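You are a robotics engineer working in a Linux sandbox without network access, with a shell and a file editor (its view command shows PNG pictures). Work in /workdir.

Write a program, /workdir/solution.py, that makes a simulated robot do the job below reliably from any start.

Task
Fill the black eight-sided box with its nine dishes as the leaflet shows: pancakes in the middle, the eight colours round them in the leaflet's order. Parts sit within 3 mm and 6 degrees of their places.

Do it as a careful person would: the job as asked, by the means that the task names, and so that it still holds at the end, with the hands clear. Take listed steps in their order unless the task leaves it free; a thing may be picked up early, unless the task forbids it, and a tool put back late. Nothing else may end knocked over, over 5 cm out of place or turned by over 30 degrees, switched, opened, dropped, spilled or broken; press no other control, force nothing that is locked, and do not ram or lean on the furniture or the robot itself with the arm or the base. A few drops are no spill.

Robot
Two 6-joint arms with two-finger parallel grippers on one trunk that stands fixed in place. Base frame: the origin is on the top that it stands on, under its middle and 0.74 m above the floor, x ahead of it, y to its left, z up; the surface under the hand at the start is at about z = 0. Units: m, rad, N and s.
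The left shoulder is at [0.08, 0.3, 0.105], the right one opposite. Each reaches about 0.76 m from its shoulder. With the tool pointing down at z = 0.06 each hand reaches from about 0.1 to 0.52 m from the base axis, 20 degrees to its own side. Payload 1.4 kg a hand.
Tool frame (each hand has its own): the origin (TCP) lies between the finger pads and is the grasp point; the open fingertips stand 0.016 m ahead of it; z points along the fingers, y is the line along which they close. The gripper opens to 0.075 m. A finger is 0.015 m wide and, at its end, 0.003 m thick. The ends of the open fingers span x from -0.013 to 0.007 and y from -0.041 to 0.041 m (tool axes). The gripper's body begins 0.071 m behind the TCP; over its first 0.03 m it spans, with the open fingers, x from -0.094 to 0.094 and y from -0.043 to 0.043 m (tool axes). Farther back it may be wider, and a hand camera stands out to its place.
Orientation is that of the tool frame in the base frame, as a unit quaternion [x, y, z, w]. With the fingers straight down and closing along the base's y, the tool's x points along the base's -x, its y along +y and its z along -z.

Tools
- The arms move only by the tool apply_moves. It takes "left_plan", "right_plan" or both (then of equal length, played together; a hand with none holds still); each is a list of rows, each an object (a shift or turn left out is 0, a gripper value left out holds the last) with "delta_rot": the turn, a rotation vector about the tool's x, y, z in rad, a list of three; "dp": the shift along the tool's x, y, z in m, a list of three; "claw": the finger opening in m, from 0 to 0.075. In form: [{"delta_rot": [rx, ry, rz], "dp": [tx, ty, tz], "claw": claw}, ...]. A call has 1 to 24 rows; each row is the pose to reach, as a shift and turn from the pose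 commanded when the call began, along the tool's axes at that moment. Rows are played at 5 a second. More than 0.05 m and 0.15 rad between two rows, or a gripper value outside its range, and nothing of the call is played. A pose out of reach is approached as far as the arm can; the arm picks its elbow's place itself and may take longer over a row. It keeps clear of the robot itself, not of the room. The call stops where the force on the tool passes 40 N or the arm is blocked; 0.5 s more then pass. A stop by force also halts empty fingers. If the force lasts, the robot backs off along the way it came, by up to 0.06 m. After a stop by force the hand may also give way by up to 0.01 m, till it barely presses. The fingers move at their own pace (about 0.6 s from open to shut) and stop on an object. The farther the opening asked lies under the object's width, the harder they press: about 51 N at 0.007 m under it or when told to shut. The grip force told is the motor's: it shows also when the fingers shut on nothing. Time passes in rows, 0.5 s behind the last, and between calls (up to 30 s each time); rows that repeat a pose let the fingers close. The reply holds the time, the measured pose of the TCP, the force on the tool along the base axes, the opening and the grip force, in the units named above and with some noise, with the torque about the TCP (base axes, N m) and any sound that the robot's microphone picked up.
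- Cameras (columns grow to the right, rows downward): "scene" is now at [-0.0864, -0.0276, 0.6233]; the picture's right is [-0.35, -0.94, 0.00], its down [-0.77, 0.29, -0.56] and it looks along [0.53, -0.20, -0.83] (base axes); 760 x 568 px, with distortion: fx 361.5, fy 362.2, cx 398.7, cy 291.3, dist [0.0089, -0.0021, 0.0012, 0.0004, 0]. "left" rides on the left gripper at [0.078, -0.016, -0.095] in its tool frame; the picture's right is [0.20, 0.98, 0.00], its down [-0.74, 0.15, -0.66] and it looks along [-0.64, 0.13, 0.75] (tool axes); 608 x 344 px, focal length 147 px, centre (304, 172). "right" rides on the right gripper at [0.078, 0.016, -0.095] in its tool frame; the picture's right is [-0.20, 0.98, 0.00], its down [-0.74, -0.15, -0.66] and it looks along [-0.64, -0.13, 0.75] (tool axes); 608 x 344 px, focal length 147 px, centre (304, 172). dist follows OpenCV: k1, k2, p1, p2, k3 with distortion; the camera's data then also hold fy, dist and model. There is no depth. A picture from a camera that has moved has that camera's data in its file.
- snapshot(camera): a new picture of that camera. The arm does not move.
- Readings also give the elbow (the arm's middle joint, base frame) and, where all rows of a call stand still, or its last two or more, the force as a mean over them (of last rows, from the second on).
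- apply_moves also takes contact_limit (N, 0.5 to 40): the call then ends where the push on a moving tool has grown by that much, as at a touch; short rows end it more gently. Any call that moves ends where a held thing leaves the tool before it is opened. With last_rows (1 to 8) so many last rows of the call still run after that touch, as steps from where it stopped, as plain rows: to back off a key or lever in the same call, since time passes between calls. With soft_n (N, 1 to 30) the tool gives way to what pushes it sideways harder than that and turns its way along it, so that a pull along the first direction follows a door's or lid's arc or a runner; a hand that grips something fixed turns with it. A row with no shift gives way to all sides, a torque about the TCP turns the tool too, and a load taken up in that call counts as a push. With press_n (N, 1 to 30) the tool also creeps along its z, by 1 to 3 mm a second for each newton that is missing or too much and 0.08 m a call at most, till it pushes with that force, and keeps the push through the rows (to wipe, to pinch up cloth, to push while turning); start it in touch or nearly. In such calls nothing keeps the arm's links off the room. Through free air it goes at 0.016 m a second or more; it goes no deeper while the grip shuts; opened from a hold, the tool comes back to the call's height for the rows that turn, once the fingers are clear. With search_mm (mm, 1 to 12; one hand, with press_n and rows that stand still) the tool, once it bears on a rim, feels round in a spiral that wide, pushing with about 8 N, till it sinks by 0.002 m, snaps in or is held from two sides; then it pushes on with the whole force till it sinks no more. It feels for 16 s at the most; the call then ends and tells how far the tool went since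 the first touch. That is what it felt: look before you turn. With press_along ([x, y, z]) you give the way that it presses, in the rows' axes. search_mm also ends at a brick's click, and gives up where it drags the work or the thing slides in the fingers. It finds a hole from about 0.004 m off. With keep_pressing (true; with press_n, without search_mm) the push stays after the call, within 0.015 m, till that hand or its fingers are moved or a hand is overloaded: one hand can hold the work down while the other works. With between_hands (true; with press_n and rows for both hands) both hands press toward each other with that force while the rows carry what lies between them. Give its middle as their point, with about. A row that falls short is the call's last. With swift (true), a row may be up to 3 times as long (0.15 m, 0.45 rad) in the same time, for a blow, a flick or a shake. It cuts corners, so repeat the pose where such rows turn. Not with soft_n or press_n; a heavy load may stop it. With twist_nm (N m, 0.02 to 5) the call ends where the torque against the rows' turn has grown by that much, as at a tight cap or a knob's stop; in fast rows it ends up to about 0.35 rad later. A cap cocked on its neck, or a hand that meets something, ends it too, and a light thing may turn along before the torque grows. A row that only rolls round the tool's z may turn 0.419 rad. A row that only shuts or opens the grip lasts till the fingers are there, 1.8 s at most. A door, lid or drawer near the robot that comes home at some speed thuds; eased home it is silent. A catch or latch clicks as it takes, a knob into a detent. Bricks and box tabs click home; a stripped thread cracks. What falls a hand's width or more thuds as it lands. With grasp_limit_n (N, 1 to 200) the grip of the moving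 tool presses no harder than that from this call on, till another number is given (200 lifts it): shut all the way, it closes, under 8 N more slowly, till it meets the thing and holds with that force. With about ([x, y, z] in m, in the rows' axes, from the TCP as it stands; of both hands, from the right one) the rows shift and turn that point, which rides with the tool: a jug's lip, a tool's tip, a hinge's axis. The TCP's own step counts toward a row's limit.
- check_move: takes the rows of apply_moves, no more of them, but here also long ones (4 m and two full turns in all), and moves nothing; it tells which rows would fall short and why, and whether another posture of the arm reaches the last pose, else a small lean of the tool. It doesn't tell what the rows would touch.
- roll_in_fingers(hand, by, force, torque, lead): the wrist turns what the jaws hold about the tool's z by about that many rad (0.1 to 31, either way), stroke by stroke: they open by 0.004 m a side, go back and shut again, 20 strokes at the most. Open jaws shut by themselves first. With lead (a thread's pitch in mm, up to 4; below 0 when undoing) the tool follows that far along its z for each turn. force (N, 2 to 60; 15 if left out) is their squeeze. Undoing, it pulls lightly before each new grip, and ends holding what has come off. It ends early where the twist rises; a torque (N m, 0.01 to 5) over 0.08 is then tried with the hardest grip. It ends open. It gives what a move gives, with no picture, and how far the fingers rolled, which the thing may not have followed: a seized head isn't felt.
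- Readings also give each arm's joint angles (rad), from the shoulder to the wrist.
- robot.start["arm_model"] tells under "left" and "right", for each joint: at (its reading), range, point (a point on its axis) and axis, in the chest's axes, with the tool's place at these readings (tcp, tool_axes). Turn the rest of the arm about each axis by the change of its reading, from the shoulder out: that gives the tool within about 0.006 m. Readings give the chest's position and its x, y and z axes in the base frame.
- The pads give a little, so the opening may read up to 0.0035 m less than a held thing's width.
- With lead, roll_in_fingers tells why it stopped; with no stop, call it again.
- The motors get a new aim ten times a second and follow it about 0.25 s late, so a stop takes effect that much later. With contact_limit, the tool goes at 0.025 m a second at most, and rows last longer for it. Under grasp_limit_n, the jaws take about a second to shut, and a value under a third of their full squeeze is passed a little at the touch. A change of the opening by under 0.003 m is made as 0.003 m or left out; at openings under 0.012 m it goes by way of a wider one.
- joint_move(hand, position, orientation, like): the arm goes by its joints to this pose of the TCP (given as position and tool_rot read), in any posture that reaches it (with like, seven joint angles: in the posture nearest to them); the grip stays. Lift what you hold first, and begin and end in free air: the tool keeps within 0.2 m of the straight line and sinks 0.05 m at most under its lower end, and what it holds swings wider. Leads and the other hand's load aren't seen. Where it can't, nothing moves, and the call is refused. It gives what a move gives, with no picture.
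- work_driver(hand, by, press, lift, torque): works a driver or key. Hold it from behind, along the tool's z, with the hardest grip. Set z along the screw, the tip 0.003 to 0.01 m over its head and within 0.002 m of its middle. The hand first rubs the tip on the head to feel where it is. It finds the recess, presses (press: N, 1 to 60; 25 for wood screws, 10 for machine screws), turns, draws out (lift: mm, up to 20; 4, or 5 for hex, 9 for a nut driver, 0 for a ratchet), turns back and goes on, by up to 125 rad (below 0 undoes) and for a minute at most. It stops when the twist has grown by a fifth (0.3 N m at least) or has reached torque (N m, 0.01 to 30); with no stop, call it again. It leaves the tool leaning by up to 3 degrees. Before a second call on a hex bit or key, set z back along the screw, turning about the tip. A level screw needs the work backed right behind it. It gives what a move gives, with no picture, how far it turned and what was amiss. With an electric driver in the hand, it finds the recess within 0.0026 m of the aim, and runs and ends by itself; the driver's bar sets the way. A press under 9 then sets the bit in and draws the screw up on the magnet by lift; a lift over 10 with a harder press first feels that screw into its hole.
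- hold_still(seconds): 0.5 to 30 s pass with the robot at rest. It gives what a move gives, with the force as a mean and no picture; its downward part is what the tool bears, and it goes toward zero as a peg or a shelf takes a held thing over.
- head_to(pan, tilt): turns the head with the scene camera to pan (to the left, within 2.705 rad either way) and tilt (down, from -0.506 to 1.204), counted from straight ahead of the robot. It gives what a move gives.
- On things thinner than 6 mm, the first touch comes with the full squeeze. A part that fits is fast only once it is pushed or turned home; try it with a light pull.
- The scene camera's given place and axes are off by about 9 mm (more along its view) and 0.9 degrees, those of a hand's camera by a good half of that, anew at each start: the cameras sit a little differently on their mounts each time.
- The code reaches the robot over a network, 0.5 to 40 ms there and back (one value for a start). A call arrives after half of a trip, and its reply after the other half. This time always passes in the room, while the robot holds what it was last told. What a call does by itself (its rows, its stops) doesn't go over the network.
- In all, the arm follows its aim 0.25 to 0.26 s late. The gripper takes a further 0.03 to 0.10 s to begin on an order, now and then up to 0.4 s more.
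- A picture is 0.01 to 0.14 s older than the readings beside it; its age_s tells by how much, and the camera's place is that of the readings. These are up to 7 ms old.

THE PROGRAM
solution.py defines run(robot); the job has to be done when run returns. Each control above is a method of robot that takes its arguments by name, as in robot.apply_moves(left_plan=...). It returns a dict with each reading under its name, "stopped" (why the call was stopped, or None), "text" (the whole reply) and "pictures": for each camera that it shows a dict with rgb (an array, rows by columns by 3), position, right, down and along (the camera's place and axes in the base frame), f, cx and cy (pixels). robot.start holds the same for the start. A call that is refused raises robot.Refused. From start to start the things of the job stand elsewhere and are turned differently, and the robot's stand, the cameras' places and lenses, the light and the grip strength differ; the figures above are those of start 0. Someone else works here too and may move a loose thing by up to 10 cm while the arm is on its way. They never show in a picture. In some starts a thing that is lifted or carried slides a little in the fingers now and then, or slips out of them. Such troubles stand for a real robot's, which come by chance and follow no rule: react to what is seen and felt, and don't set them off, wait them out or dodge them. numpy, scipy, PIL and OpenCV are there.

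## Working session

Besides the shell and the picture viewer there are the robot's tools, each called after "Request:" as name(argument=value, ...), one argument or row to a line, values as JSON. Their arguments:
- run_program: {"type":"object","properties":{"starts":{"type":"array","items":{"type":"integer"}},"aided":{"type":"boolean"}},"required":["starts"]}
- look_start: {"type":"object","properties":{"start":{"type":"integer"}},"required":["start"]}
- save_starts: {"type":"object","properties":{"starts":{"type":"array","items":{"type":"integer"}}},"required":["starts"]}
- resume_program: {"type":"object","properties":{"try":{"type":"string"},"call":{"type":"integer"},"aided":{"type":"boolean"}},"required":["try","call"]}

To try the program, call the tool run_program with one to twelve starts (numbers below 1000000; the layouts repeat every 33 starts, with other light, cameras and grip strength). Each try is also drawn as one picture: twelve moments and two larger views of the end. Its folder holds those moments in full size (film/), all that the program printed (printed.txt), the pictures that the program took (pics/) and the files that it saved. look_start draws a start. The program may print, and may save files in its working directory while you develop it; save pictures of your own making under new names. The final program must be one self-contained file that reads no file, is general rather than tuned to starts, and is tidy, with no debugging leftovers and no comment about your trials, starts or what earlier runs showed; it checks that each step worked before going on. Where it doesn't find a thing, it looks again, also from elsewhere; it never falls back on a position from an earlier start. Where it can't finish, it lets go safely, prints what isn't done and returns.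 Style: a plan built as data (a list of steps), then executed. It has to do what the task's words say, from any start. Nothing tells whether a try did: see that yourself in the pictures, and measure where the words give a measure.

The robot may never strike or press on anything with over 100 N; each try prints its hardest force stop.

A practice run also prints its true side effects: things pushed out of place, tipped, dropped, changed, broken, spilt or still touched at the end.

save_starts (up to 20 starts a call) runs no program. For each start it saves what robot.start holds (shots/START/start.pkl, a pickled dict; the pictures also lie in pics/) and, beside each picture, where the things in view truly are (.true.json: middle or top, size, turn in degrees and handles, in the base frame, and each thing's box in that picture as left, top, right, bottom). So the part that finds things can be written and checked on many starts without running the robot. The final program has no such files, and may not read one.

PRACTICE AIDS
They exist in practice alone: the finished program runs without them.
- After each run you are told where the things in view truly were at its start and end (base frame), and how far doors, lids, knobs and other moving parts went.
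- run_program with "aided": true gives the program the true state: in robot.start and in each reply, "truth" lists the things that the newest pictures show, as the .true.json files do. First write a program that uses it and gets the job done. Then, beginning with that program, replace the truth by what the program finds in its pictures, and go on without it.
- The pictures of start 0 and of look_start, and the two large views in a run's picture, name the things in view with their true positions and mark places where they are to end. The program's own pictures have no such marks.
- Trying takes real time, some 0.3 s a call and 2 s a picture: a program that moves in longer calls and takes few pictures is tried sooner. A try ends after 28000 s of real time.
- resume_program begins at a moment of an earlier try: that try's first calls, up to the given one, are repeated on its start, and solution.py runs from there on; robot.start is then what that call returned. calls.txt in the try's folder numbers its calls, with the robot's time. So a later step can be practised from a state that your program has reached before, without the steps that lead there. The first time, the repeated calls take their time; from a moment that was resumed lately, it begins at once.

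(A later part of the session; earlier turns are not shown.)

```bash
cd /workdir; ls -la . src tmp runs
```

```text
.:
total 68
drwxr-xr-x  8 agent agent 4096 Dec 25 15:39 .
drwxr-xr-x 22 root  root  4096 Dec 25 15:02 ..
-rw-r--r--  1 agent agent 1980 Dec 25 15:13 arm0.py
-rw-r--r--  1 agent agent 9201 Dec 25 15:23 edge.py
-rw-r--r--  1 agent agent 2087 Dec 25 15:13 exp1.py
-rw-r--r--  1 agent agent 1764 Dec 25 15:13 kin.py
drwxr-xr-x  2 agent agent 4096 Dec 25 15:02 pics
drwxr-xr-x  6 agent agent 4096 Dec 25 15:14 runs
drwxr-xr-x 38 agent agent 4096 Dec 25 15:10 shots
-rw-r--r--  1 agent agent 5831 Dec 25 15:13 solution.py
drwxr-xr-x  2 agent agent 4096 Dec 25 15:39 src
drwxr-xr-x  3 agent agent 4096 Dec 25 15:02 start0
drwxr-xr-x  2 agent agent 4096 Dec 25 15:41 tmp

runs:
total 24
drwxr-xr-x 6 agent agent 4096 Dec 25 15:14 .
drwxr-xr-x 8 agent agent 4096 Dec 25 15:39 ..
drwxr-xr-x 3 agent agent 4096 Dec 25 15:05 002_start1
drwxr-xr-x 4 agent agent 4096 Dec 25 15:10 004_start0
drwxr-xr-x 4 agent agent 4096 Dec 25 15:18 005_start2
drwxr-xr-x 4 agent agent 4096 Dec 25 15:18 005_start6

src:
total 36
drwxr-xr-x 2 agent agent  4096 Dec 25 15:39 .
drwxr-xr-x 8 agent agent  4096 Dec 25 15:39 ..
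-rw-r--r-- 1 agent agent  9337 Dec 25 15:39 a_base.py
-rw-r--r-- 1 agent agent 12357 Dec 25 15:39 b_vision.py

tmp:
total 1116
drwxr-xr-x 2 agent agent   4096 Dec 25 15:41 .
drwxr-xr-x 8 agent agent   4096 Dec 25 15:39 ..
-rw-r--r-- 1 agent agent 201907 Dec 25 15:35 a.png
-rw-r--r-- 1 agent agent 731695 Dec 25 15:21 b.png
-rw-r--r-- 1 agent agent  85790 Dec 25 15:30 ba.pkl
-rw-r--r-- 1 agent agent  26764 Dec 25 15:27 boxfit.pkl
-rw-r--r-- 1 agent agent   7483 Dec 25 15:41 cols.pkl
-rw-r--r-- 1 agent agent    280 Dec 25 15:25 fp.npy
-rw-r--r-- 1 agent agent   1227 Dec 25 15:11 leaf.py
-rw-r--r-- 1 agent agent   7136 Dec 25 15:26 lib.py
-rw-r--r-- 1 agent agent   1068 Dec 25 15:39 new.py
-rw-r--r-- 1 agent agent   1146 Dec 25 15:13 t1.py
-rw-r--r-- 1 agent agent   2250 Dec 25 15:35 t10.py
-rw-r--r-- 1 agent agent    845 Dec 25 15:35 t11.py
-rw-r--r-- 1 agent agent   1103 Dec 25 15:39 t12.py
-rw-r--r-- 1 agent agent   1464 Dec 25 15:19 t2.py
-rw-r--r-- 1 agent agent   1024 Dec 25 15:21 t3.py
-rw-r--r-- 1 agent agent   1142 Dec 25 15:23 t4.py
-rw-r--r-- 1 agent agent    860 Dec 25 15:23 t5.py
-rw-r--r-- 1 agent agent   2786 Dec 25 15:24 t6.py
-rw-r--r-- 1 agent agent   1398 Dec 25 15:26 t7.py
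-rw-r--r-- 1 agent agent   4624 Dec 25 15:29 t8.py
-rw-r--r-- 1 agent agent   1819 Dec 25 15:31 t9.py
```

```bash
cd /workdir; cat src/a_base.py
```

```text
"""Fill the eight-sided lacquer box with its nine dishes, as the leaflet shows.

The box, the trays, the dishes and the fingers are matched to the pictures as edge models. A Kalman
filter keeps their poses together with the errors of the arms and the cameras. Each dish is held by
its top between two parallel walls and steered into its cell by the hand's camera.
"""
import itertools
from collections import namedtuple
from functools import lru_cache

import cv2
import numpy as np
from scipy.optimize import linear_sum_assignment
from scipy.spatial import ConvexHull, cKDTree
from scipy.spatial.transform import Rotation
from scipy.special import ndtr

# The leaflet's view from above, clockwise from the far side.
RING = ('carrot', 'cucumber', 'beef', 'egg yolk', 'red cabbage', 'radish', 'red pepper', 'black mushroom')
DISHES = RING + ('pancake',)

# Sizes in m.
BOX_OUTER, BOX_INNER, BOX_HUB, BOX_TOP, BOX_FLOOR = 0.095, 0.0872, 0.0294, 0.0283, 0.0097
WEDGE_LENGTH, WEDGE_WIDTH, WEDGE_TOP = 0.0553, 0.0681, 0.0328
CUP_APOTHEM, CUP_TOP = 0.028, 0.0467
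DISH_WALL, DISH_FOOT = 0.0033, 0.003
TRAY_LENGTH, TRAY_WIDTH, TRAY_TOP, TRAY_FLOOR = 0.28, 0.21, 0.013, 0.005
CELL_RADIUS = 0.058
FINGERTIP = np.array([0.002, 0.0, 0.016])


class Trouble(Exception):
    """A step did not work."""


# ---------------------------------------------------------------- poses

def skew(v):
    return np.array([[0, -v[2], v[1]], [v[2], 0, -v[0]], [-v[1], v[0], 0]], float)


def turn(v):
    angle, K = np.linalg.norm(v) + 1e-12, skew(v)
    return np.eye(3) + np.sin(angle) / angle * K + (1 - np.cos(angle)) / angle ** 2 * K @ K


def pose(R=np.eye(3), p=(0, 0, 0)):
    T = np.eye(4)
    T[:3, :3], T[:3, 3] = R, p
    return T


def flat(x=0.0, y=0.0, z=0.0, yaw=0.0):
    return pose(turn([0, 0, yaw]), [x, y, z])


def inv(T):
    return pose(T[:3, :3].T, -T[:3, :3].T @ T[:3, 3])


def at(T, points):
    return np.asarray(points) @ T[:3, :3].T + T[:3, 3]


def nudge(v):
    return pose(turn(v[3:]), v[:3])


def twist(T):
    return np.r_[T[:3, 3], Rotation.from_matrix(T[:3, :3]).as_rotvec()]


def adjoint(T):
    R = T[:3, :3]
    return np.block([[R, skew(T[:3, 3]) @ R], [np.zeros((3, 3)), R]])


def yaw_of(T):
    return np.arctan2(T[1, 0], T[0, 0])


def lean_of(T):
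    return np.arccos(np.clip(T[2, 2], -1, 1))


def wrap(angle, period=2 * np.pi):
    return (angle + period / 2) % period - period / 2


def spread(shift, lean, yaw=None, height=None):
    """Six sizes of a pose error, from mm and degrees."""
    yaw, height = lean if yaw is None else yaw, shift if height is None else height
    return np.r_[np.array([shift, shift, height]) / 1000, np.radians([lean, lean, yaw])]


# ---------------------------------------------------------------- models

class Shape:
    """Edges cut into short pieces, and convex solids that hide what lies behind them.

    An edge's gain tells how much it counts in a fit; those of gain 1 must be found for it to hold.
    """

    def __init__(self, edges, solids, outline=None, top=0.0, period=2 * np.pi, piece=0.004):
        ends, gain = [], []
        for a, b, g in edges:
            points = np.linspace(a, b, max(1, round(np.linalg.norm(np.subtract(b, a)) / piece)) + 1)
            ends += list(zip(points[:-1], points[1:]))
            gain += [g] * (len(points) - 1)
        self.ends, self.gain = np.array(ends), np.array(gain, float)
        planes = [np.unique(ConvexHull(s).equations.round(7), axis=0) for s in solids]
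        self.planes = np.array([np.resize(p, (max(map(len, planes)), 4)) for p in planes])
        corners = np.vstack(solids)
        self.middle = (corners.min(0) + corners.max(0)) / 2
        self.radius = np.linalg.norm(corners - self.middle, axis=1).max()
        self.outline, self.top, self.period = outline, top, period

    def hides(self, T, points):
        """Which points lie behind this shape at the pose T, all in the camera's frame."""
        middle = at(T, self.middle)
        along = points @ middle / np.linalg.norm(points, axis=1)
        near = np.nonzero(middle @ middle - along ** 2 < self.radius ** 2)[0]
        normals = self.planes[..., :3].transpose(1, 0, 2)
        start = (normals @ inv(T)[:3, 3] + self.planes[..., 3].T + 1e-4)[..., None]
        rate = normals @ (points[near] @ T[:3, :3]).T + 1e-12
        enter = np.where(rate < 0, -start / rate, 0).max(0)
        leave = np.where(rate > 0, -start / rate, 1).min(0)
        hidden = np.zeros(len(points), bool)
        hidden[near] = (enter < np.minimum(leave, 1)).any(0)
        return hidden


def octagon(apothem):
    angles = np.radians(22.5 + 45 * np.arange(8))
    return apothem / np.cos(np.pi / 8) * np.c_[np.cos(angles), np.sin(angles)]


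def wedge(inset=0.0):
    """A side dish's outline; x points to its long wall."""
    x, slope = WEDGE_LENGTH / 2 - inset, np.tan(np.pi / 8)
    wide = WEDGE_WIDTH / 2 - inset * (slope + 1 / np.cos(np.pi / 8))
    slim = wide - 2 * x * slope
    return np.array([[x, -wide], [x, wide], [-x, slim], [-x, -slim]])


def oblong(length, width):
    return np.array([[1, -1], [1, 1], [-1, 1], [-1, -1]]) * [length / 2, width / 2]


def level(outline, z):
    return np.c_[outline, np.full(len(outline), z)]


def prism(outline, low, high):
    return np.vstack([level(outline, low), level(outline, high)])


def loop(outline, z, gain):
    corners = level(outline, z)
    return [(a, b, gain) for a, b in zip(corners, np.roll(corners, -1, 0))]


def vessel(outer, inner, foot, floor, top):
    sides = zip(outer, np.roll(outer, -1, 0), np.roll(inner, -1, 0), inner)
    return [prism(np.array(side), foot, top) for side in sides] + [prism(outer, foot, floor)]


def dish_shape(outer, inner, food, top, period):
    edges = loop(outer, top, 1) + loop(inner, top, 1) + loop(outer, DISH_FOOT, 0.5) + loop(inner, food, 0)
    edges += [(a, b, 0.5) for a, b in zip(level(outer, DISH_FOOT), level(outer, top))]
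    return Shape(edges, vessel(outer, inner, DISH_FOOT, food, top), outer, top, period)


def box_shape():
    outer, inner, rib = octagon(BOX_OUTER), octagon(BOX_INNER), BOX_FLOOR + 0.0004
    edges = loop(outer, BOX_TOP, 1) + loop(outer, 0, 0.7) + loop(inner, BOX_TOP, 0.4) + loop(inner, BOX_FLOOR, 0.2)
    for side in (-0.00075, 0.00075):
        edges += loop(octagon(BOX_HUB + side), rib, 0.15)
        for a, b in zip(octagon(BOX_HUB), inner):
            aside = side * np.array([-a[1], a[0]]) / np.linalg.norm(a)
            edges.append((np.r_[a + aside, rib], np.r_[b + aside, rib], 0.15))
    return Shape(edges, vessel(outer, inner, 0, BOX_FLOOR, BOX_TOP), outer, BOX_TOP, np.pi / 4, 0.005)


def tray_shape():
    outer = oblong(TRAY_LENGTH, TRAY_WIDTH)
    sides = loop(outer, TRAY_TOP - 0.002, 1) + loop(outer, 0.001, 1)
    edges = [(0.93 * a + 0.07 * b, 0.07 * a + 0.93 * b, gain) for a, b, gain in sides]
    solids = vessel(outer, oblong(TRAY_LENGTH - 0.014, TRAY_WIDTH - 0.014), 0.001, TRAY_FLOOR, TRAY_TOP - 0.002)
    return Shape(edges, solids, outer, TRAY_TOP, np.pi, 0.007)


@lru_cache(maxsize=None)
def hand_shape(width):
    """Both fingers at this opening, and the gripper's body, in the tool's frame."""
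    corners = dict(tip=(7.0, 0, 16), toe=(-3.4, 0, 16), far=(-20.4, 0.8, -0.5), farther=(-51.5, 2.6, -37),
                   root=(8.2, 3.5, -60.9), nail=(7.0, 2.9, 16), knee=(7.3, 7.6, -11), heel=(7.5, 25.1, -53.1),
                   waist=(7.4, 1.3, -11), flank=(-29.4, 1.4, -11), toe_back=(-3.4, 2, 16), flank_back=(-29.4, 3.4, -11),
                   root_back=(7.6, 25.1, -60.9), rear=(-65, 3.5, -60.9), rear_back=(-65, 12, -60.9))
    lines = ('tip toe', 'toe far', 'far farther', 'tip root', 'tip nail', 'nail knee', 'knee heel')
    parts = ('tip toe far nail knee waist flank toe_back flank_back',
             'knee waist flank flank_back farther heel root root_back rear rear_back')
    edges, solids = [], [prism(oblong(0.1, 0.15) - [0.042, 0], -0.2, -0.061)]
    for side in (1, -1):
        place = {name: (np.array(p) / 1000 + [0, width / 2, 0]) * [1, side, 1] for name, p in corners.items()}
        edges += [(place[a], place[b], 0.5 if b == 'root' else 1) for a, b in map(str.split, lines)]
        solids += [np.array([place[name] for name in part.split()]) for part in parts]
    return Shape(edges, solids, piece=0.003)


BOX, TRAY = box_shape(), tray_shape()
WEDGE = dish_shape(wedge(), wedge(DISH_WALL), 0.024, WEDGE_TOP, 2 * np.pi)
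CUP = dish_shape(octagon(CUP_APOTHEM), octagon(CUP_APOTHEM - DISH_WALL), 0.035, CUP_TOP, np.pi / 4)


def outside(outline, points):
    """How far points lie outside a convex outline; below zero inside it."""
    run = np.roll(outline, -1, 0) - outline
    normals = run @ [[0, -1], [1, 0]] / np.linalg.norm(run, axis=1)[:, None]
    return (points @ normals.T - (normals * outline).sum(1)).max(-1)


def footprint(outline, T, z=0.0):
    return at(T, level(outline, z))[:, :2]


def gap(a, b):
    """The room between two convex outlines; below zero where they overlap."""
    def beyond(own, other):
        run = np.roll(own, -1, 0) - own
        normals = run @ [[0, -1], [1, 0]] / (np.linalg.norm(run, axis=1)[:, None] + 1e-12)
        reach, mine = other @ normals.T, own @ normals.T
        return np.maximum(reach.min(0) - mine.max(0), mine.min(0) - reach.max(0)).max()
    return max(beyond(a, b), beyond(b, a))
```

```bash
cd /workdir; cat src/b_vision.py; cat tmp/new.py tmp/t12.py
```

```text
# ---------------------------------------------------------------- pictures

class View:
    """One picture and its lens."""

    def __init__(self, picture):
        self.rgb = cv2.GaussianBlur(np.asarray(picture['rgb'], np.float32), (0, 0), 0.5)
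        self.focal = np.array([picture['f'], picture.get('fy', picture['f'])])
        self.centre = np.array([picture['cx'], picture['cy']]) - 0.5
        self.dist = np.array(picture.get('dist', np.zeros(5)), float)
        axes = np.array([picture['right'], picture['down'], picture['along']]).T
        self.told = pose(Rotation.from_matrix(axes).as_matrix(), picture['position'])

    def project(self, points):
        x, y = np.moveaxis(points[..., :2] / np.maximum(points[..., 2:], 1e-3), -1, 0)
        k1, k2, p1, p2, k3 = self.dist
        r = np.minimum(x * x + y * y, 4)
        scale = 1 + r * (k1 + r * (k2 + r * k3))
        u = x * scale + 2 * p1 * x * y + p2 * (r + 2 * x * x)
        v = y * scale + 2 * p2 * x * y + p1 * (r + 2 * y * y)
        return np.stack([u, v], -1) * self.focal + self.centre

    def shows(self, points):
        uv = self.project(points)
        return ((uv > 4) & (uv < np.array(self.rgb.shape[1::-1]) - 5)).all(-1) & (points[..., 2] > 0.03)

    def colours(self, uv):
        where = uv.reshape(len(uv), -1, 2).astype(np.float32)
        rgb = cv2.remap(self.rgb, where, None, cv2.INTER_LINEAR, borderMode=cv2.BORDER_REPLICATE)
        return rgb.reshape(uv.shape[:-1] + (3,))


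class Edges:
    """The visible edge pieces of the first of some bodies (shape, pose in the camera's frame).

    A short cut across a piece is explained as blurred steps of unknown height, one for each model
    edge that it meets. So thin rims and close neighbours do not pull an edge aside.
    """
    STEP, HALF, BLUR = 0.75, 6, 1.0

    def __init__(self, view, bodies):
        self.view, self.pose = view, bodies[0][1]
        ends = np.vstack([at(T, shape.ends) for shape, T in bodies])
        gain = np.zeros(len(ends))
        gain[:len(bodies[0][0].gain)] = bodies[0][0].gain
        points = ends.mean(1)
        uv = view.project(points)
        own = uv[gain > 0]
        keep = np.nonzero(view.shows(points) & ((uv > own.min(0) - 9) & (uv < own.max(0) + 9)).all(1))[0]
        for shape, T in bodies:
            keep = keep[~shape.hides(T, points[keep])]
        uv, gain = view.project(ends[keep]), gain[keep]
        middle, run = uv.mean(1), uv[:, 1] - uv[:, 0]
        size = np.linalg.norm(run, axis=1) + 1e-9
        tangent = run / size[:, None]
        used = (gain > 0) & (size > 0.7)
        self.points, self.gain, self.size = points[keep][used], gain[used], size[used]
        self.length = self.size[self.gain == 1].sum()
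        if used.sum() < 28:
            self.length = 0.0
            return
        self.middle, self.normal = middle[used], tangent[used] @ [[0, 1], [-1, 0]]
        self.taps = run[used][:, None] * np.array([-0.33, 0, 0.33])[:, None]

        near = cKDTree(middle).query(self.middle, k=28)[1]
        offsets = uv[near] - self.middle[:, None, None]
        a, b = ((offsets * axis[:, None, None]).sum(-1) for axis in (tangent[used], self.normal))
        meets = a[..., 0] * a[..., 1] < 0
        where = b[..., 0] + (b[..., 1] - b[..., 0]) * a[..., 0] / np.where(meets, a[..., 0] - a[..., 1], 1)
        where = np.where(meets & (np.abs(where) < 6), where, 99)
        first = np.argsort(np.abs(where), axis=1)[:, :5]
        near, where = np.take_along_axis(near, first, 1), np.take_along_axis(where, first, 1)
        slant = np.maximum(np.abs((tangent[near] * tangent[used][:, None]).sum(-1)), 0.3)
        x = (self.across()[:, None] - where[:, None]) * slant[:, None] / self.BLUR
        self.steps = ndtr(x) - ndtr(x).mean(1, keepdims=True)
        moving = (gain[near] > 0) & (slant > 0.9)
        self.slopes = np.exp(-x * x / 2) / (np.sqrt(2 * np.pi) * self.BLUR) * moving[:, None]
        back = self.steps.transpose(0, 2, 1)
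        self.heights = np.linalg.solve(back @ self.steps + 0.01 * np.eye(5), back)

    def across(self, extra=0):
        return self.STEP * np.arange(-self.HALF - extra, self.HALF + extra + 1)

    def cuts(self, extra=0):
        line = self.across(extra)[:, None, None] * self.normal[:, None, None]
        return self.view.colours(self.middle[:, None, None] + self.taps[:, None] + line).mean(2)

    def rates(self):
        """Pixels across each piece per shift and turn of the body, in the body's axes."""
        P, n = self.points, self.normal * self.view.focal
        push = np.c_[n, -(n * P[:, :2]).sum(1) / P[:, 2]] / P[:, 2:] @ self.pose[:3, :3]
        return np.c_[push, np.cross(at(inv(self.pose), P), push)]

    def matches(self, reach):
        """How well each piece matches when it is slid across its edge, step by step."""
        y = np.lib.stride_tricks.sliding_window_view(self.cuts(int(reach / self.STEP)), 2 * self.HALF + 1, axis=1)
        y = (y - y.mean(-1, keepdims=True)).reshape(len(y), -1, y.shape[-1])
        explained = (y @ (self.steps @ self.heights) * y).sum(-1).reshape(len(y), -1, 3).sum(-1)
        whole = (y * y).sum(-1).reshape(len(y), -1, 3).sum(-1)
        return explained / (whole + 1500 + 4 * (whole - explained))

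    def slide(self, reach):
        """Shifts and weights from the best move of the whole body within the picture."""
        match = self.matches(1.42 * reach)
        grid = np.arange(-reach, reach + 0.01, 1.0)
        shifts = self.normal @ np.stack(np.meshgrid(grid, grid)).reshape(2, -1)
        index = np.clip(np.round(shifts / self.STEP).astype(int) + match.shape[1] // 2, 0, match.shape[1] - 1)
        score = (self.gain * np.minimum(self.size, 5)) @ np.take_along_axis(match, index, 1)
        return shifts[:, score.argmax()], 0.1 * self.gain

    def peaks(self, reach):
        """Shifts and weights from each piece's own best match."""
        match = self.matches(reach)
        shifts = self.STEP * (np.arange(match.shape[1]) - match.shape[1] // 2)
        best = (match * (1 - 0.3 * (shifts / reach) ** 2)).argmax(1)
        return shifts[best], match[np.arange(len(match)), best] * self.gain * np.minimum(self.size / 4, 1)

    def fine(self):
        """Shifts to a fraction of a pixel, their weights, and the share of the main edges found."""
        y = self.cuts()
        y -= y.mean(1, keepdims=True)
        height = self.heights @ y
        rest = y - self.steps @ height
        change = -self.slopes @ height
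        change -= change.mean(1, keepdims=True)
        change -= self.steps @ (self.heights @ change)
        power = (change * change).sum((1, 2)) + 1e-6
        shifts = np.clip((change * rest).sum((1, 2)) / power, -1.5, 1.5)
        noise = 4 + ((rest - change * shifts[:, None, None]) ** 2).sum(2).mean(1)
        sureness = 1 / (0.15 ** 2 + 2 * noise / power)
        found = (np.abs(shifts) < 0.7) & (sureness > 3) & (self.gain == 1)
        return shifts, 0.25 * sureness * self.gain * np.minimum(self.size / 4, 1), self.size[found].sum() / self.length


Fit = namedtuple('Fit', 'pose rest information quality length')


def fit_from(view, shape, start, guess, doubt, others, riders):
    """Fit a shape's pose in the camera's frame from one starting pose."""
    T, prior = start, np.linalg.inv(doubt)
    stages, stage = None, 0
    while stages is None or stage < len(stages):
        edges = Edges(view, [(shape, T)] + others + [(s, T @ own) for s, own in riders])
        if edges.length < 25:
            return Fit(T, None, None, 0.0, 0.0)
        J = edges.rates()
        if stages is None:
            reach = min(30.0, 3 * np.sqrt((J @ doubt * J).sum(1).mean()) + 1)
            stages = [('slide', reach)] * int(reach > 3) + [('peaks', r) for r in (8, 5, 3.5, 2.3) if r < max(reach, 3)]
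            stages += [('fine', 0.8)] * 3
        kind, reach = stages[stage]
        shifts, weights, *quality = edges.fine() if kind == 'fine' else getattr(edges, kind)(reach)
        step, off = np.zeros(6), twist(inv(guess) @ T)
        for _ in range(5):
            trusted = weights / (1 + ((shifts - J @ step) / (0.5 * reach)) ** 2)
            information, pull = (J.T * trusted) @ J, J.T @ (trusted * shifts)
            step = np.linalg.solve(information + prior, pull - prior @ off)
        T, stage = T @ nudge(step), stage + 1
    information += np.diag(spread(100, 60) ** -2.0)
    return Fit(T, np.linalg.solve(information, pull) - step, information, quality[0], edges.length)


def fit(view, shape, guess, doubt, others=(), riders=(), tries=1):
    """The best of some fits that start from poses within the doubt (a covariance) about the guess."""
    def beside(other, T):
        a, b = at(guess, shape.middle), at(T, other.middle)
        da, db = np.linalg.norm(a), np.linalg.norm(b)
        widths = np.arcsin(np.minimum([shape.radius / da, other.radius / db], 1)).sum()
        return np.arccos(np.clip(a @ b / da / db, -1, 1)) < widths + 0.05
    others = [body for body in others if beside(*body)]
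    starts = np.random.default_rng(0).standard_normal((tries, 6)) @ np.linalg.cholesky(doubt).T
    starts[0] = 0
    best = None
    for start in starts:
        found = fit_from(view, shape, guess @ nudge(start), guess, doubt, others, riders)
        if best is None or found.quality > best.quality:
            best = found
        if best.quality > 0.85:
            break
    return best


def sightings(view, camera, shape, most):
    """Places on the table where a picture, redrawn as from above, looks most like this shape."""
    is_dish = shape in (WEDGE, CUP)
    cell, z = (0.0015, TRAY_FLOOR) if is_dish else (0.003, 0.0)
    x, y = np.meshgrid(np.arange(0.02, 0.62, cell), np.arange(-0.75, 0.4, cell), indexing='ij')
    points = at(inv(camera), np.stack([x, y, np.full_like(x, z + shape.top)], -1))
    shown = view.shows(points) & (np.linalg.norm(points, axis=-1) < 0.0032 * view.focal[0])
    rgb = np.log(view.colours(view.project(points)) + 12)
    light = rgb[..., 1]
    grid = cell * np.arange(-int(shape.radius / cell) - 6, int(shape.radius / cell) + 7)
    grid = np.stack(np.meshgrid(grid, grid, indexing='ij'), -1)
    if is_dish:
        green = cv2.GaussianBlur(rgb[..., 1] - rgb[..., 0], (0, 0), 0.7)
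        ridge = light - cv2.morphologyEx(light, cv2.MORPH_OPEN, np.ones((7, 7), np.uint8))
        feature = np.minimum(ridge, 0.3) * np.clip((green - np.median(green[shown]) - 0.08) / 0.12, 0, 1) * shown
    else:
        feature = np.clip(light - np.percentile(light[shown], 65), -0.9, -0.3)
    best, yaws = np.full(x.shape, -np.inf), np.zeros(x.shape)
    for yaw in np.arange(0, shape.period, 0.13 if is_dish else 0.06):
        d = outside(footprint(shape.outline, flat(yaw=yaw)), grid)
        if is_dish:
            kernel = np.exp(-((d + DISH_WALL / 2) / 0.0025) ** 2)
        else:
            inner, outer = np.exp(-((d + 0.005) / 0.005) ** 2), np.exp(-((d - 0.008) / 0.005) ** 2)
            kernel = outer / outer.sum() - inner / inner.sum()
        score = cv2.filter2D(feature.astype(np.float32), -1, (kernel / np.abs(kernel).sum()).astype(np.float32))
        yaws[score > best] = yaw
        best = np.maximum(best, score)
    best[~shown] = 0
    places = []
    for _ in range(most):
        i = np.unravel_index(best.argmax(), best.shape)
        if best[i] < 0.04:
            break
        places.append(flat(x[i], y[i], z, yaws[i]))
        best[np.hypot(x - x[i], y - y[i]) < 0.015] = 0
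    return places


def food_colour(view, shape, T, others):
    """The log colour of a dish's food against that of its rim, or None where little of it shows."""
    grid = np.mgrid[-0.03:0.03:0.002, -0.03:0.03:0.002].reshape(2, -1).T
    food = level(grid[outside(shape.outline, grid) < -0.007], shape.top - 0.008)
    rim = level(shape.ends[shape.gain == 1].mean(1)[:, :2], shape.top)
    rim[:, :2] *= 1 - ((outside(shape.outline, rim[:, :2]) + DISH_WALL / 2) / np.linalg.norm(rim[:, :2], axis=1))[:, None]
    colours = []
    for points in (at(T, food), at(T, rim)):
        points = points[view.shows(points)]
        for other, where in [(shape, T)] + list(others):
            points = points[~other.hides(where, points)]
        if len(points) < 25:
            return None
        colours.append(np.log(np.median(view.colours(view.project(points)), axis=0) + 8))
    return colours[0] - colours[1]


import sys,os,pickle,json,time,glob; os.chdir('/workdir')
for f in sorted(glob.glob('src/[a-y]_*.py')): exec(compile(open(f).read(),f,'exec'))
np.set_printoptions(precision=2,suppress=True,linewidth=220)
def allthings(i):
    d={}
    for j in ([i,i+33] if i<3 else [i]):
        for c in ['scene','left','right']:
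            for t in json.load(open(f'shots/{j}/pics/000_{c}.true.json'))['things']: d[t['name'].replace(' dish','') if t['name'].endswith(' dish') else t['name']]=t
    return d
def save(name,im): cv2.imwrite('tmp/'+name+'.png',im[...,::-1])
def draw(view,bodies,scale=3,crop=None,gain=1.2):
    im=cv2.resize(np.clip(view.rgb*gain,0,255).astype(np.uint8),None,fx=scale,fy=scale,interpolation=cv2.INTER_CUBIC)
    for i in range(len(bodies)):
        E=Edges(view,[bodies[i]]+bodies[:i]+bodies[i+1:])
        if E.length:
            for m in E.middle[E.gain>=.5]: cv2.circle(im,tuple(np.round(((m+.5)*scale-.5)*16).astype(int)),12,(255,0,255),-1,cv2.LINE_AA,4)
    if crop: im=im[crop[1]*scale:crop[3]*scale,crop[0]*scale:crop[2]*scale]
    return im
exec(open('/workdir/tmp/new.py').read())
rows=[];cols={}
for i in range(0,36):
    s=pickle.load(open(f'shots/{i}/start.pkl','rb'));v=View(s['pictures']['scene']);d=allthings(i);line='%d '%i;t0=time.time()
    for shape,names,most in [(BOX,['eight-sided lacquer box'],3),(TRAY,['tray of five dishes','tray of four dishes'],4),(WEDGE,RING,16),(CUP,['pancake'],4)]:
        line+='| '
        for T in sightings(v,v.told,shape,most):
            f=fit(v,shape,inv(v.told)@T,np.diag(spread(3,1,5,4)**2),tries=2)
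            W=v.told@f.pose
            hit=[n for n in names if n in d and np.hypot(*(W[:2,3]-d[n]['centre'][:2]))<0.03 and abs(wrap(yaw_of(W)-np.radians(d[n]['yaw']+90),shape.period))<0.15]
            line+=('*' if hit else '')+'%d '%(f.quality*100)
            if hit and shape in (WEDGE,CUP) and f.quality>.6:
                c=food_colour(v,shape,f.pose,[])
                if c is not None: cols.setdefault(hit[0],[]).append(c)
    if i<36: print(line,'%.1f'%(time.time()-t0))
for n,c in cols.items(): print(n,len(c),np.mean(c,0),np.std(c,0))
pickle.dump(cols,open('tmp/cols.pkl','wb'))
```

```bash
cd /workdir; cat kin.py arm0.py exp1.py
```

```text
import numpy as np
from scipy.spatial.transform import Rotation as Rot
J6=[0,1,3,4,5,6]
def rodr(v):
    a=np.linalg.norm(v)
    K=np.array([[0,-v[2],v[1]],[v[2],0,-v[0]],[-v[1],v[0],0]])
    if a<1e-9: return np.eye(3)+K
    return np.eye(3)+np.sin(a)/a*K+(1-np.cos(a))/a**2*K@K
def pose(R=np.eye(3),p=(0,0,0)):
    T=np.eye(4);T[:3,:3]=R;T[:3,3]=p;return T
def rv(R): return Rot.from_matrix(R[:3,:3]).as_rotvec()
class Kin:
    def __init__(s,start,hand):
        m=start['arm_model'][hand]
        c=np.array(start['chest position'])
        s.at=np.array(m['at'])[J6]; s.rng=np.array(m['range'])[J6]
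        s.pt=np.array(m['point'])[J6]+c; ax=np.array(m['axis'])[J6]; s.ax=ax/np.linalg.norm(ax,axis=1)[:,None]
        s.T0=pose(Rot.from_matrix(np.array(m['tool_axes']).T).as_matrix(),np.array(m['tcp'])+c)
    def fk(s,q,jac=False):
        T=np.eye(4);A=[];P=[]
        for i in range(6):
            A.append(T[:3,:3]@s.ax[i]);P.append(T[:3,:3]@s.pt[i]+T[:3,3])
            R=rodr(s.ax[i]*(q[i]-s.at[i])); T=T@pose(R,s.pt[i]-R@s.pt[i])
        T=T@s.T0
        if not jac: return T
        A=np.array(A);P=np.array(P)
        return T,np.vstack([np.cross(A,T[:3,3]-P).T,A.T])
    def ik(s,T,q):
        q=np.array(q,float)
        for _ in range(30):
            F,J=s.fk(q,True)
            e=np.r_[T[:3,3]-F[:3,3],rv(T[:3,:3]@F[:3,:3].T)]
            if np.abs(e).max()<1e-7:break
            d=np.linalg.solve(J.T@J+1e-7*np.eye(6),J.T@e); q+=d*min(1,0.3/np.abs(d).max())
        return q
def tool(r,h): return pose(Rot.from_quat(r[h+'_tool_rot']).as_matrix(),r[h+'_position'])
def joints(r,h): return np.array(r[h+'_joint angles'])[J6]
def campose(p): return pose(Rot.from_matrix(np.array([p['right'],p['down'],p['along']]).T).as_matrix(),p['position'])
def down(yaw):
    return (Rot.from_euler('z', yaw) * Rot.from_quat([0, 1, 0, 0])).as_matrix()
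LOG=[]
class Arm:
    def __init__(s,robot,hand):
        s.robot=robot;s.h=hand;s.K=Kin(robot.start,hand);s.r=robot.start
        s.qc=joints(s.r,hand); T=s.K.fk(s.qc); T[2,3]+=0.01
        s.r=robot.joint_move(hand=hand,position=T[:3,3].tolist(),orientation=Rot.from_matrix(T[:3,:3]).as_quat().tolist())
        s.qc=s.K.ik(T,s.qc); s.C=T
    def guess(s,T):
        b=s.K.pt[0]; az=np.arctan2(T[1,3]-b[1],T[0,3]-b[0]); yaw=np.arctan2(-T[1,0],-T[0,0])
        sg=s.K.ax[0][2]; roll=(az-yaw+np.pi)%(2*np.pi)-np.pi
        return s.K.ik(T,[sg*az,0.3,1.6,1.2,np.pi/2,roll*sg])
    def play(s,qs,claw=None,tag='',**kw):
        for i in range(0,len(qs),24):
            Ci=np.linalg.inv(s.C);rows=[]
            for q in qs[i:i+24]:
                T=s.K.fk(q);D=Ci@T
                rows.append({'dp':D[:3,3].tolist(),'delta_rot':rv(D).tolist()})
                if claw is not None: rows[-1]['claw']=claw
            s.r=s.robot.apply_moves(**{s.h+'_plan':rows},**kw); s.C=T;s.qc=np.array(q)
            if s.r['stopped']: print('STOP',s.r['stopped'])
        s.T=tool(s.r,s.h); s.q=s.K.ik(s.T,joints(s.r,s.h))
        LOG.append(dict(kind='move',tag=tag,h=s.h,qs=np.array(qs),r={k:v for k,v in s.r.items() if k.startswith(s.h) or k in('t','stopped')}))
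    def goq(s,q,step=0.1,hold=0,**kw):
        A,B=s.K.fk(s.qc),s.K.fk(q)
        n=int(max(np.abs(q-s.qc).max()/step,np.linalg.norm(rv(A@np.linalg.inv(B)))/step,np.linalg.norm(A[:3,3]-B[:3,3])/(step*0.3)))+1
        s.play([s.qc+(q-s.qc)*(i+1)/n for i in range(n)]+[q]*hold,**kw)
    def ok(s,q): return np.all(q>s.K.rng[:,0]+0.02) and np.all(q<s.K.rng[:,1]-0.02)
    def snap(s,tag='',cam=None):
        r=s.robot.snapshot(camera=cam or s.h)
        LOG.append(dict(kind='pic',tag=tag,h=s.h,cam=cam or s.h,pic=r['pictures'][cam or s.h],truth=r.get('truth'),qc=s.qc,r={k:v for k,v in s.r.items() if k.startswith(s.h) or k=='t'}))
import pickle
def run(robot):
    rng=np.random.default_rng(int(robot.start['pictures']['scene']['f']*10))
    LOG.append(dict(kind='start',start=robot.start))
    box = [t for t in robot.start['truth'] if 'box' in t['name']][0]
    bx, by = box['centre'][:2]
    for h in ['right','left']:
        a=Arm(robot,h); b=a.K.pt[0]
        home=a.qc.copy()
        n=0
        while n<(44 if h=='right' else 16):
            if h=='right':
                if n<22: p=np.r_[bx+rng.uniform(-.06,.06),by+rng.uniform(-.06,.06),rng.uniform(.075,.13)]
                elif n<33: p=np.r_[bx+rng.uniform(-.1,.06),by+rng.uniform(-.33,-.18),rng.uniform(.085,.13)]
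                else: p=np.r_[bx+rng.uniform(-.12,.06),by+rng.uniform(.15,.28),rng.uniform(.095,.13)]
            else: p=np.r_[bx+rng.uniform(-.12,.08),by+rng.uniform(.18,.3),rng.uniform(.095,.13)]
            az=np.arctan2(p[1]-b[1],p[0]-b[0])
            T=pose(rodr(np.r_[rng.normal(0,.06,2),0])@down(az+rng.uniform(-1.9,1.9)),p)
            q=a.guess(T)
            if not a.ok(q) or np.abs(a.K.fk(q)-T).max()>1e-4 or q[2]<0.3: continue
            a.goq(q,claw=[0.075,0.055,0.03,0.065][n%4],hold=2,tag='view');a.snap('view');n+=1
            if n%8==0: a.snap('scene','scene')
        if h=='right':
            for p in [[bx-0.04,by,0.09],[bx+0.05,by+0.04,0.09]]:
                q0=a.guess(pose(down(0.3),p))
                for k in range(16):
                    a.goq(q0+rng.normal(0,.05,6)*[1,.5,.5,1,1,1],tag='big')
                    a.goq(q0,step=[0.1,0.02,0.008,0.004][k%4],tag='back%d'%(k%4))
                    a.goq(q0,tag='wait')
                    if k%2==0: a.snap('rep')
                for sg in [1,-1,1,-1]:
                    for k in range(14): a.goq(a.qc+sg*0.0025*np.array([1,1,-1,1,1,1]),tag='stair')
        q=a.guess(pose(down(-0.7 if h=='right' else 0),[0.22,-0.5,0.13] if h=='right' else [0.3,0.3,0.13]))
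        a.goq(q)
        for w in [0.075,0.055,0.035,0.015,0.0,0.075]:
            a.goq(q,claw=w,hold=4);a.snap('claw')
        a.snap('scene','scene')
    pickle.dump(LOG,open('log.pkl','wb'))
```

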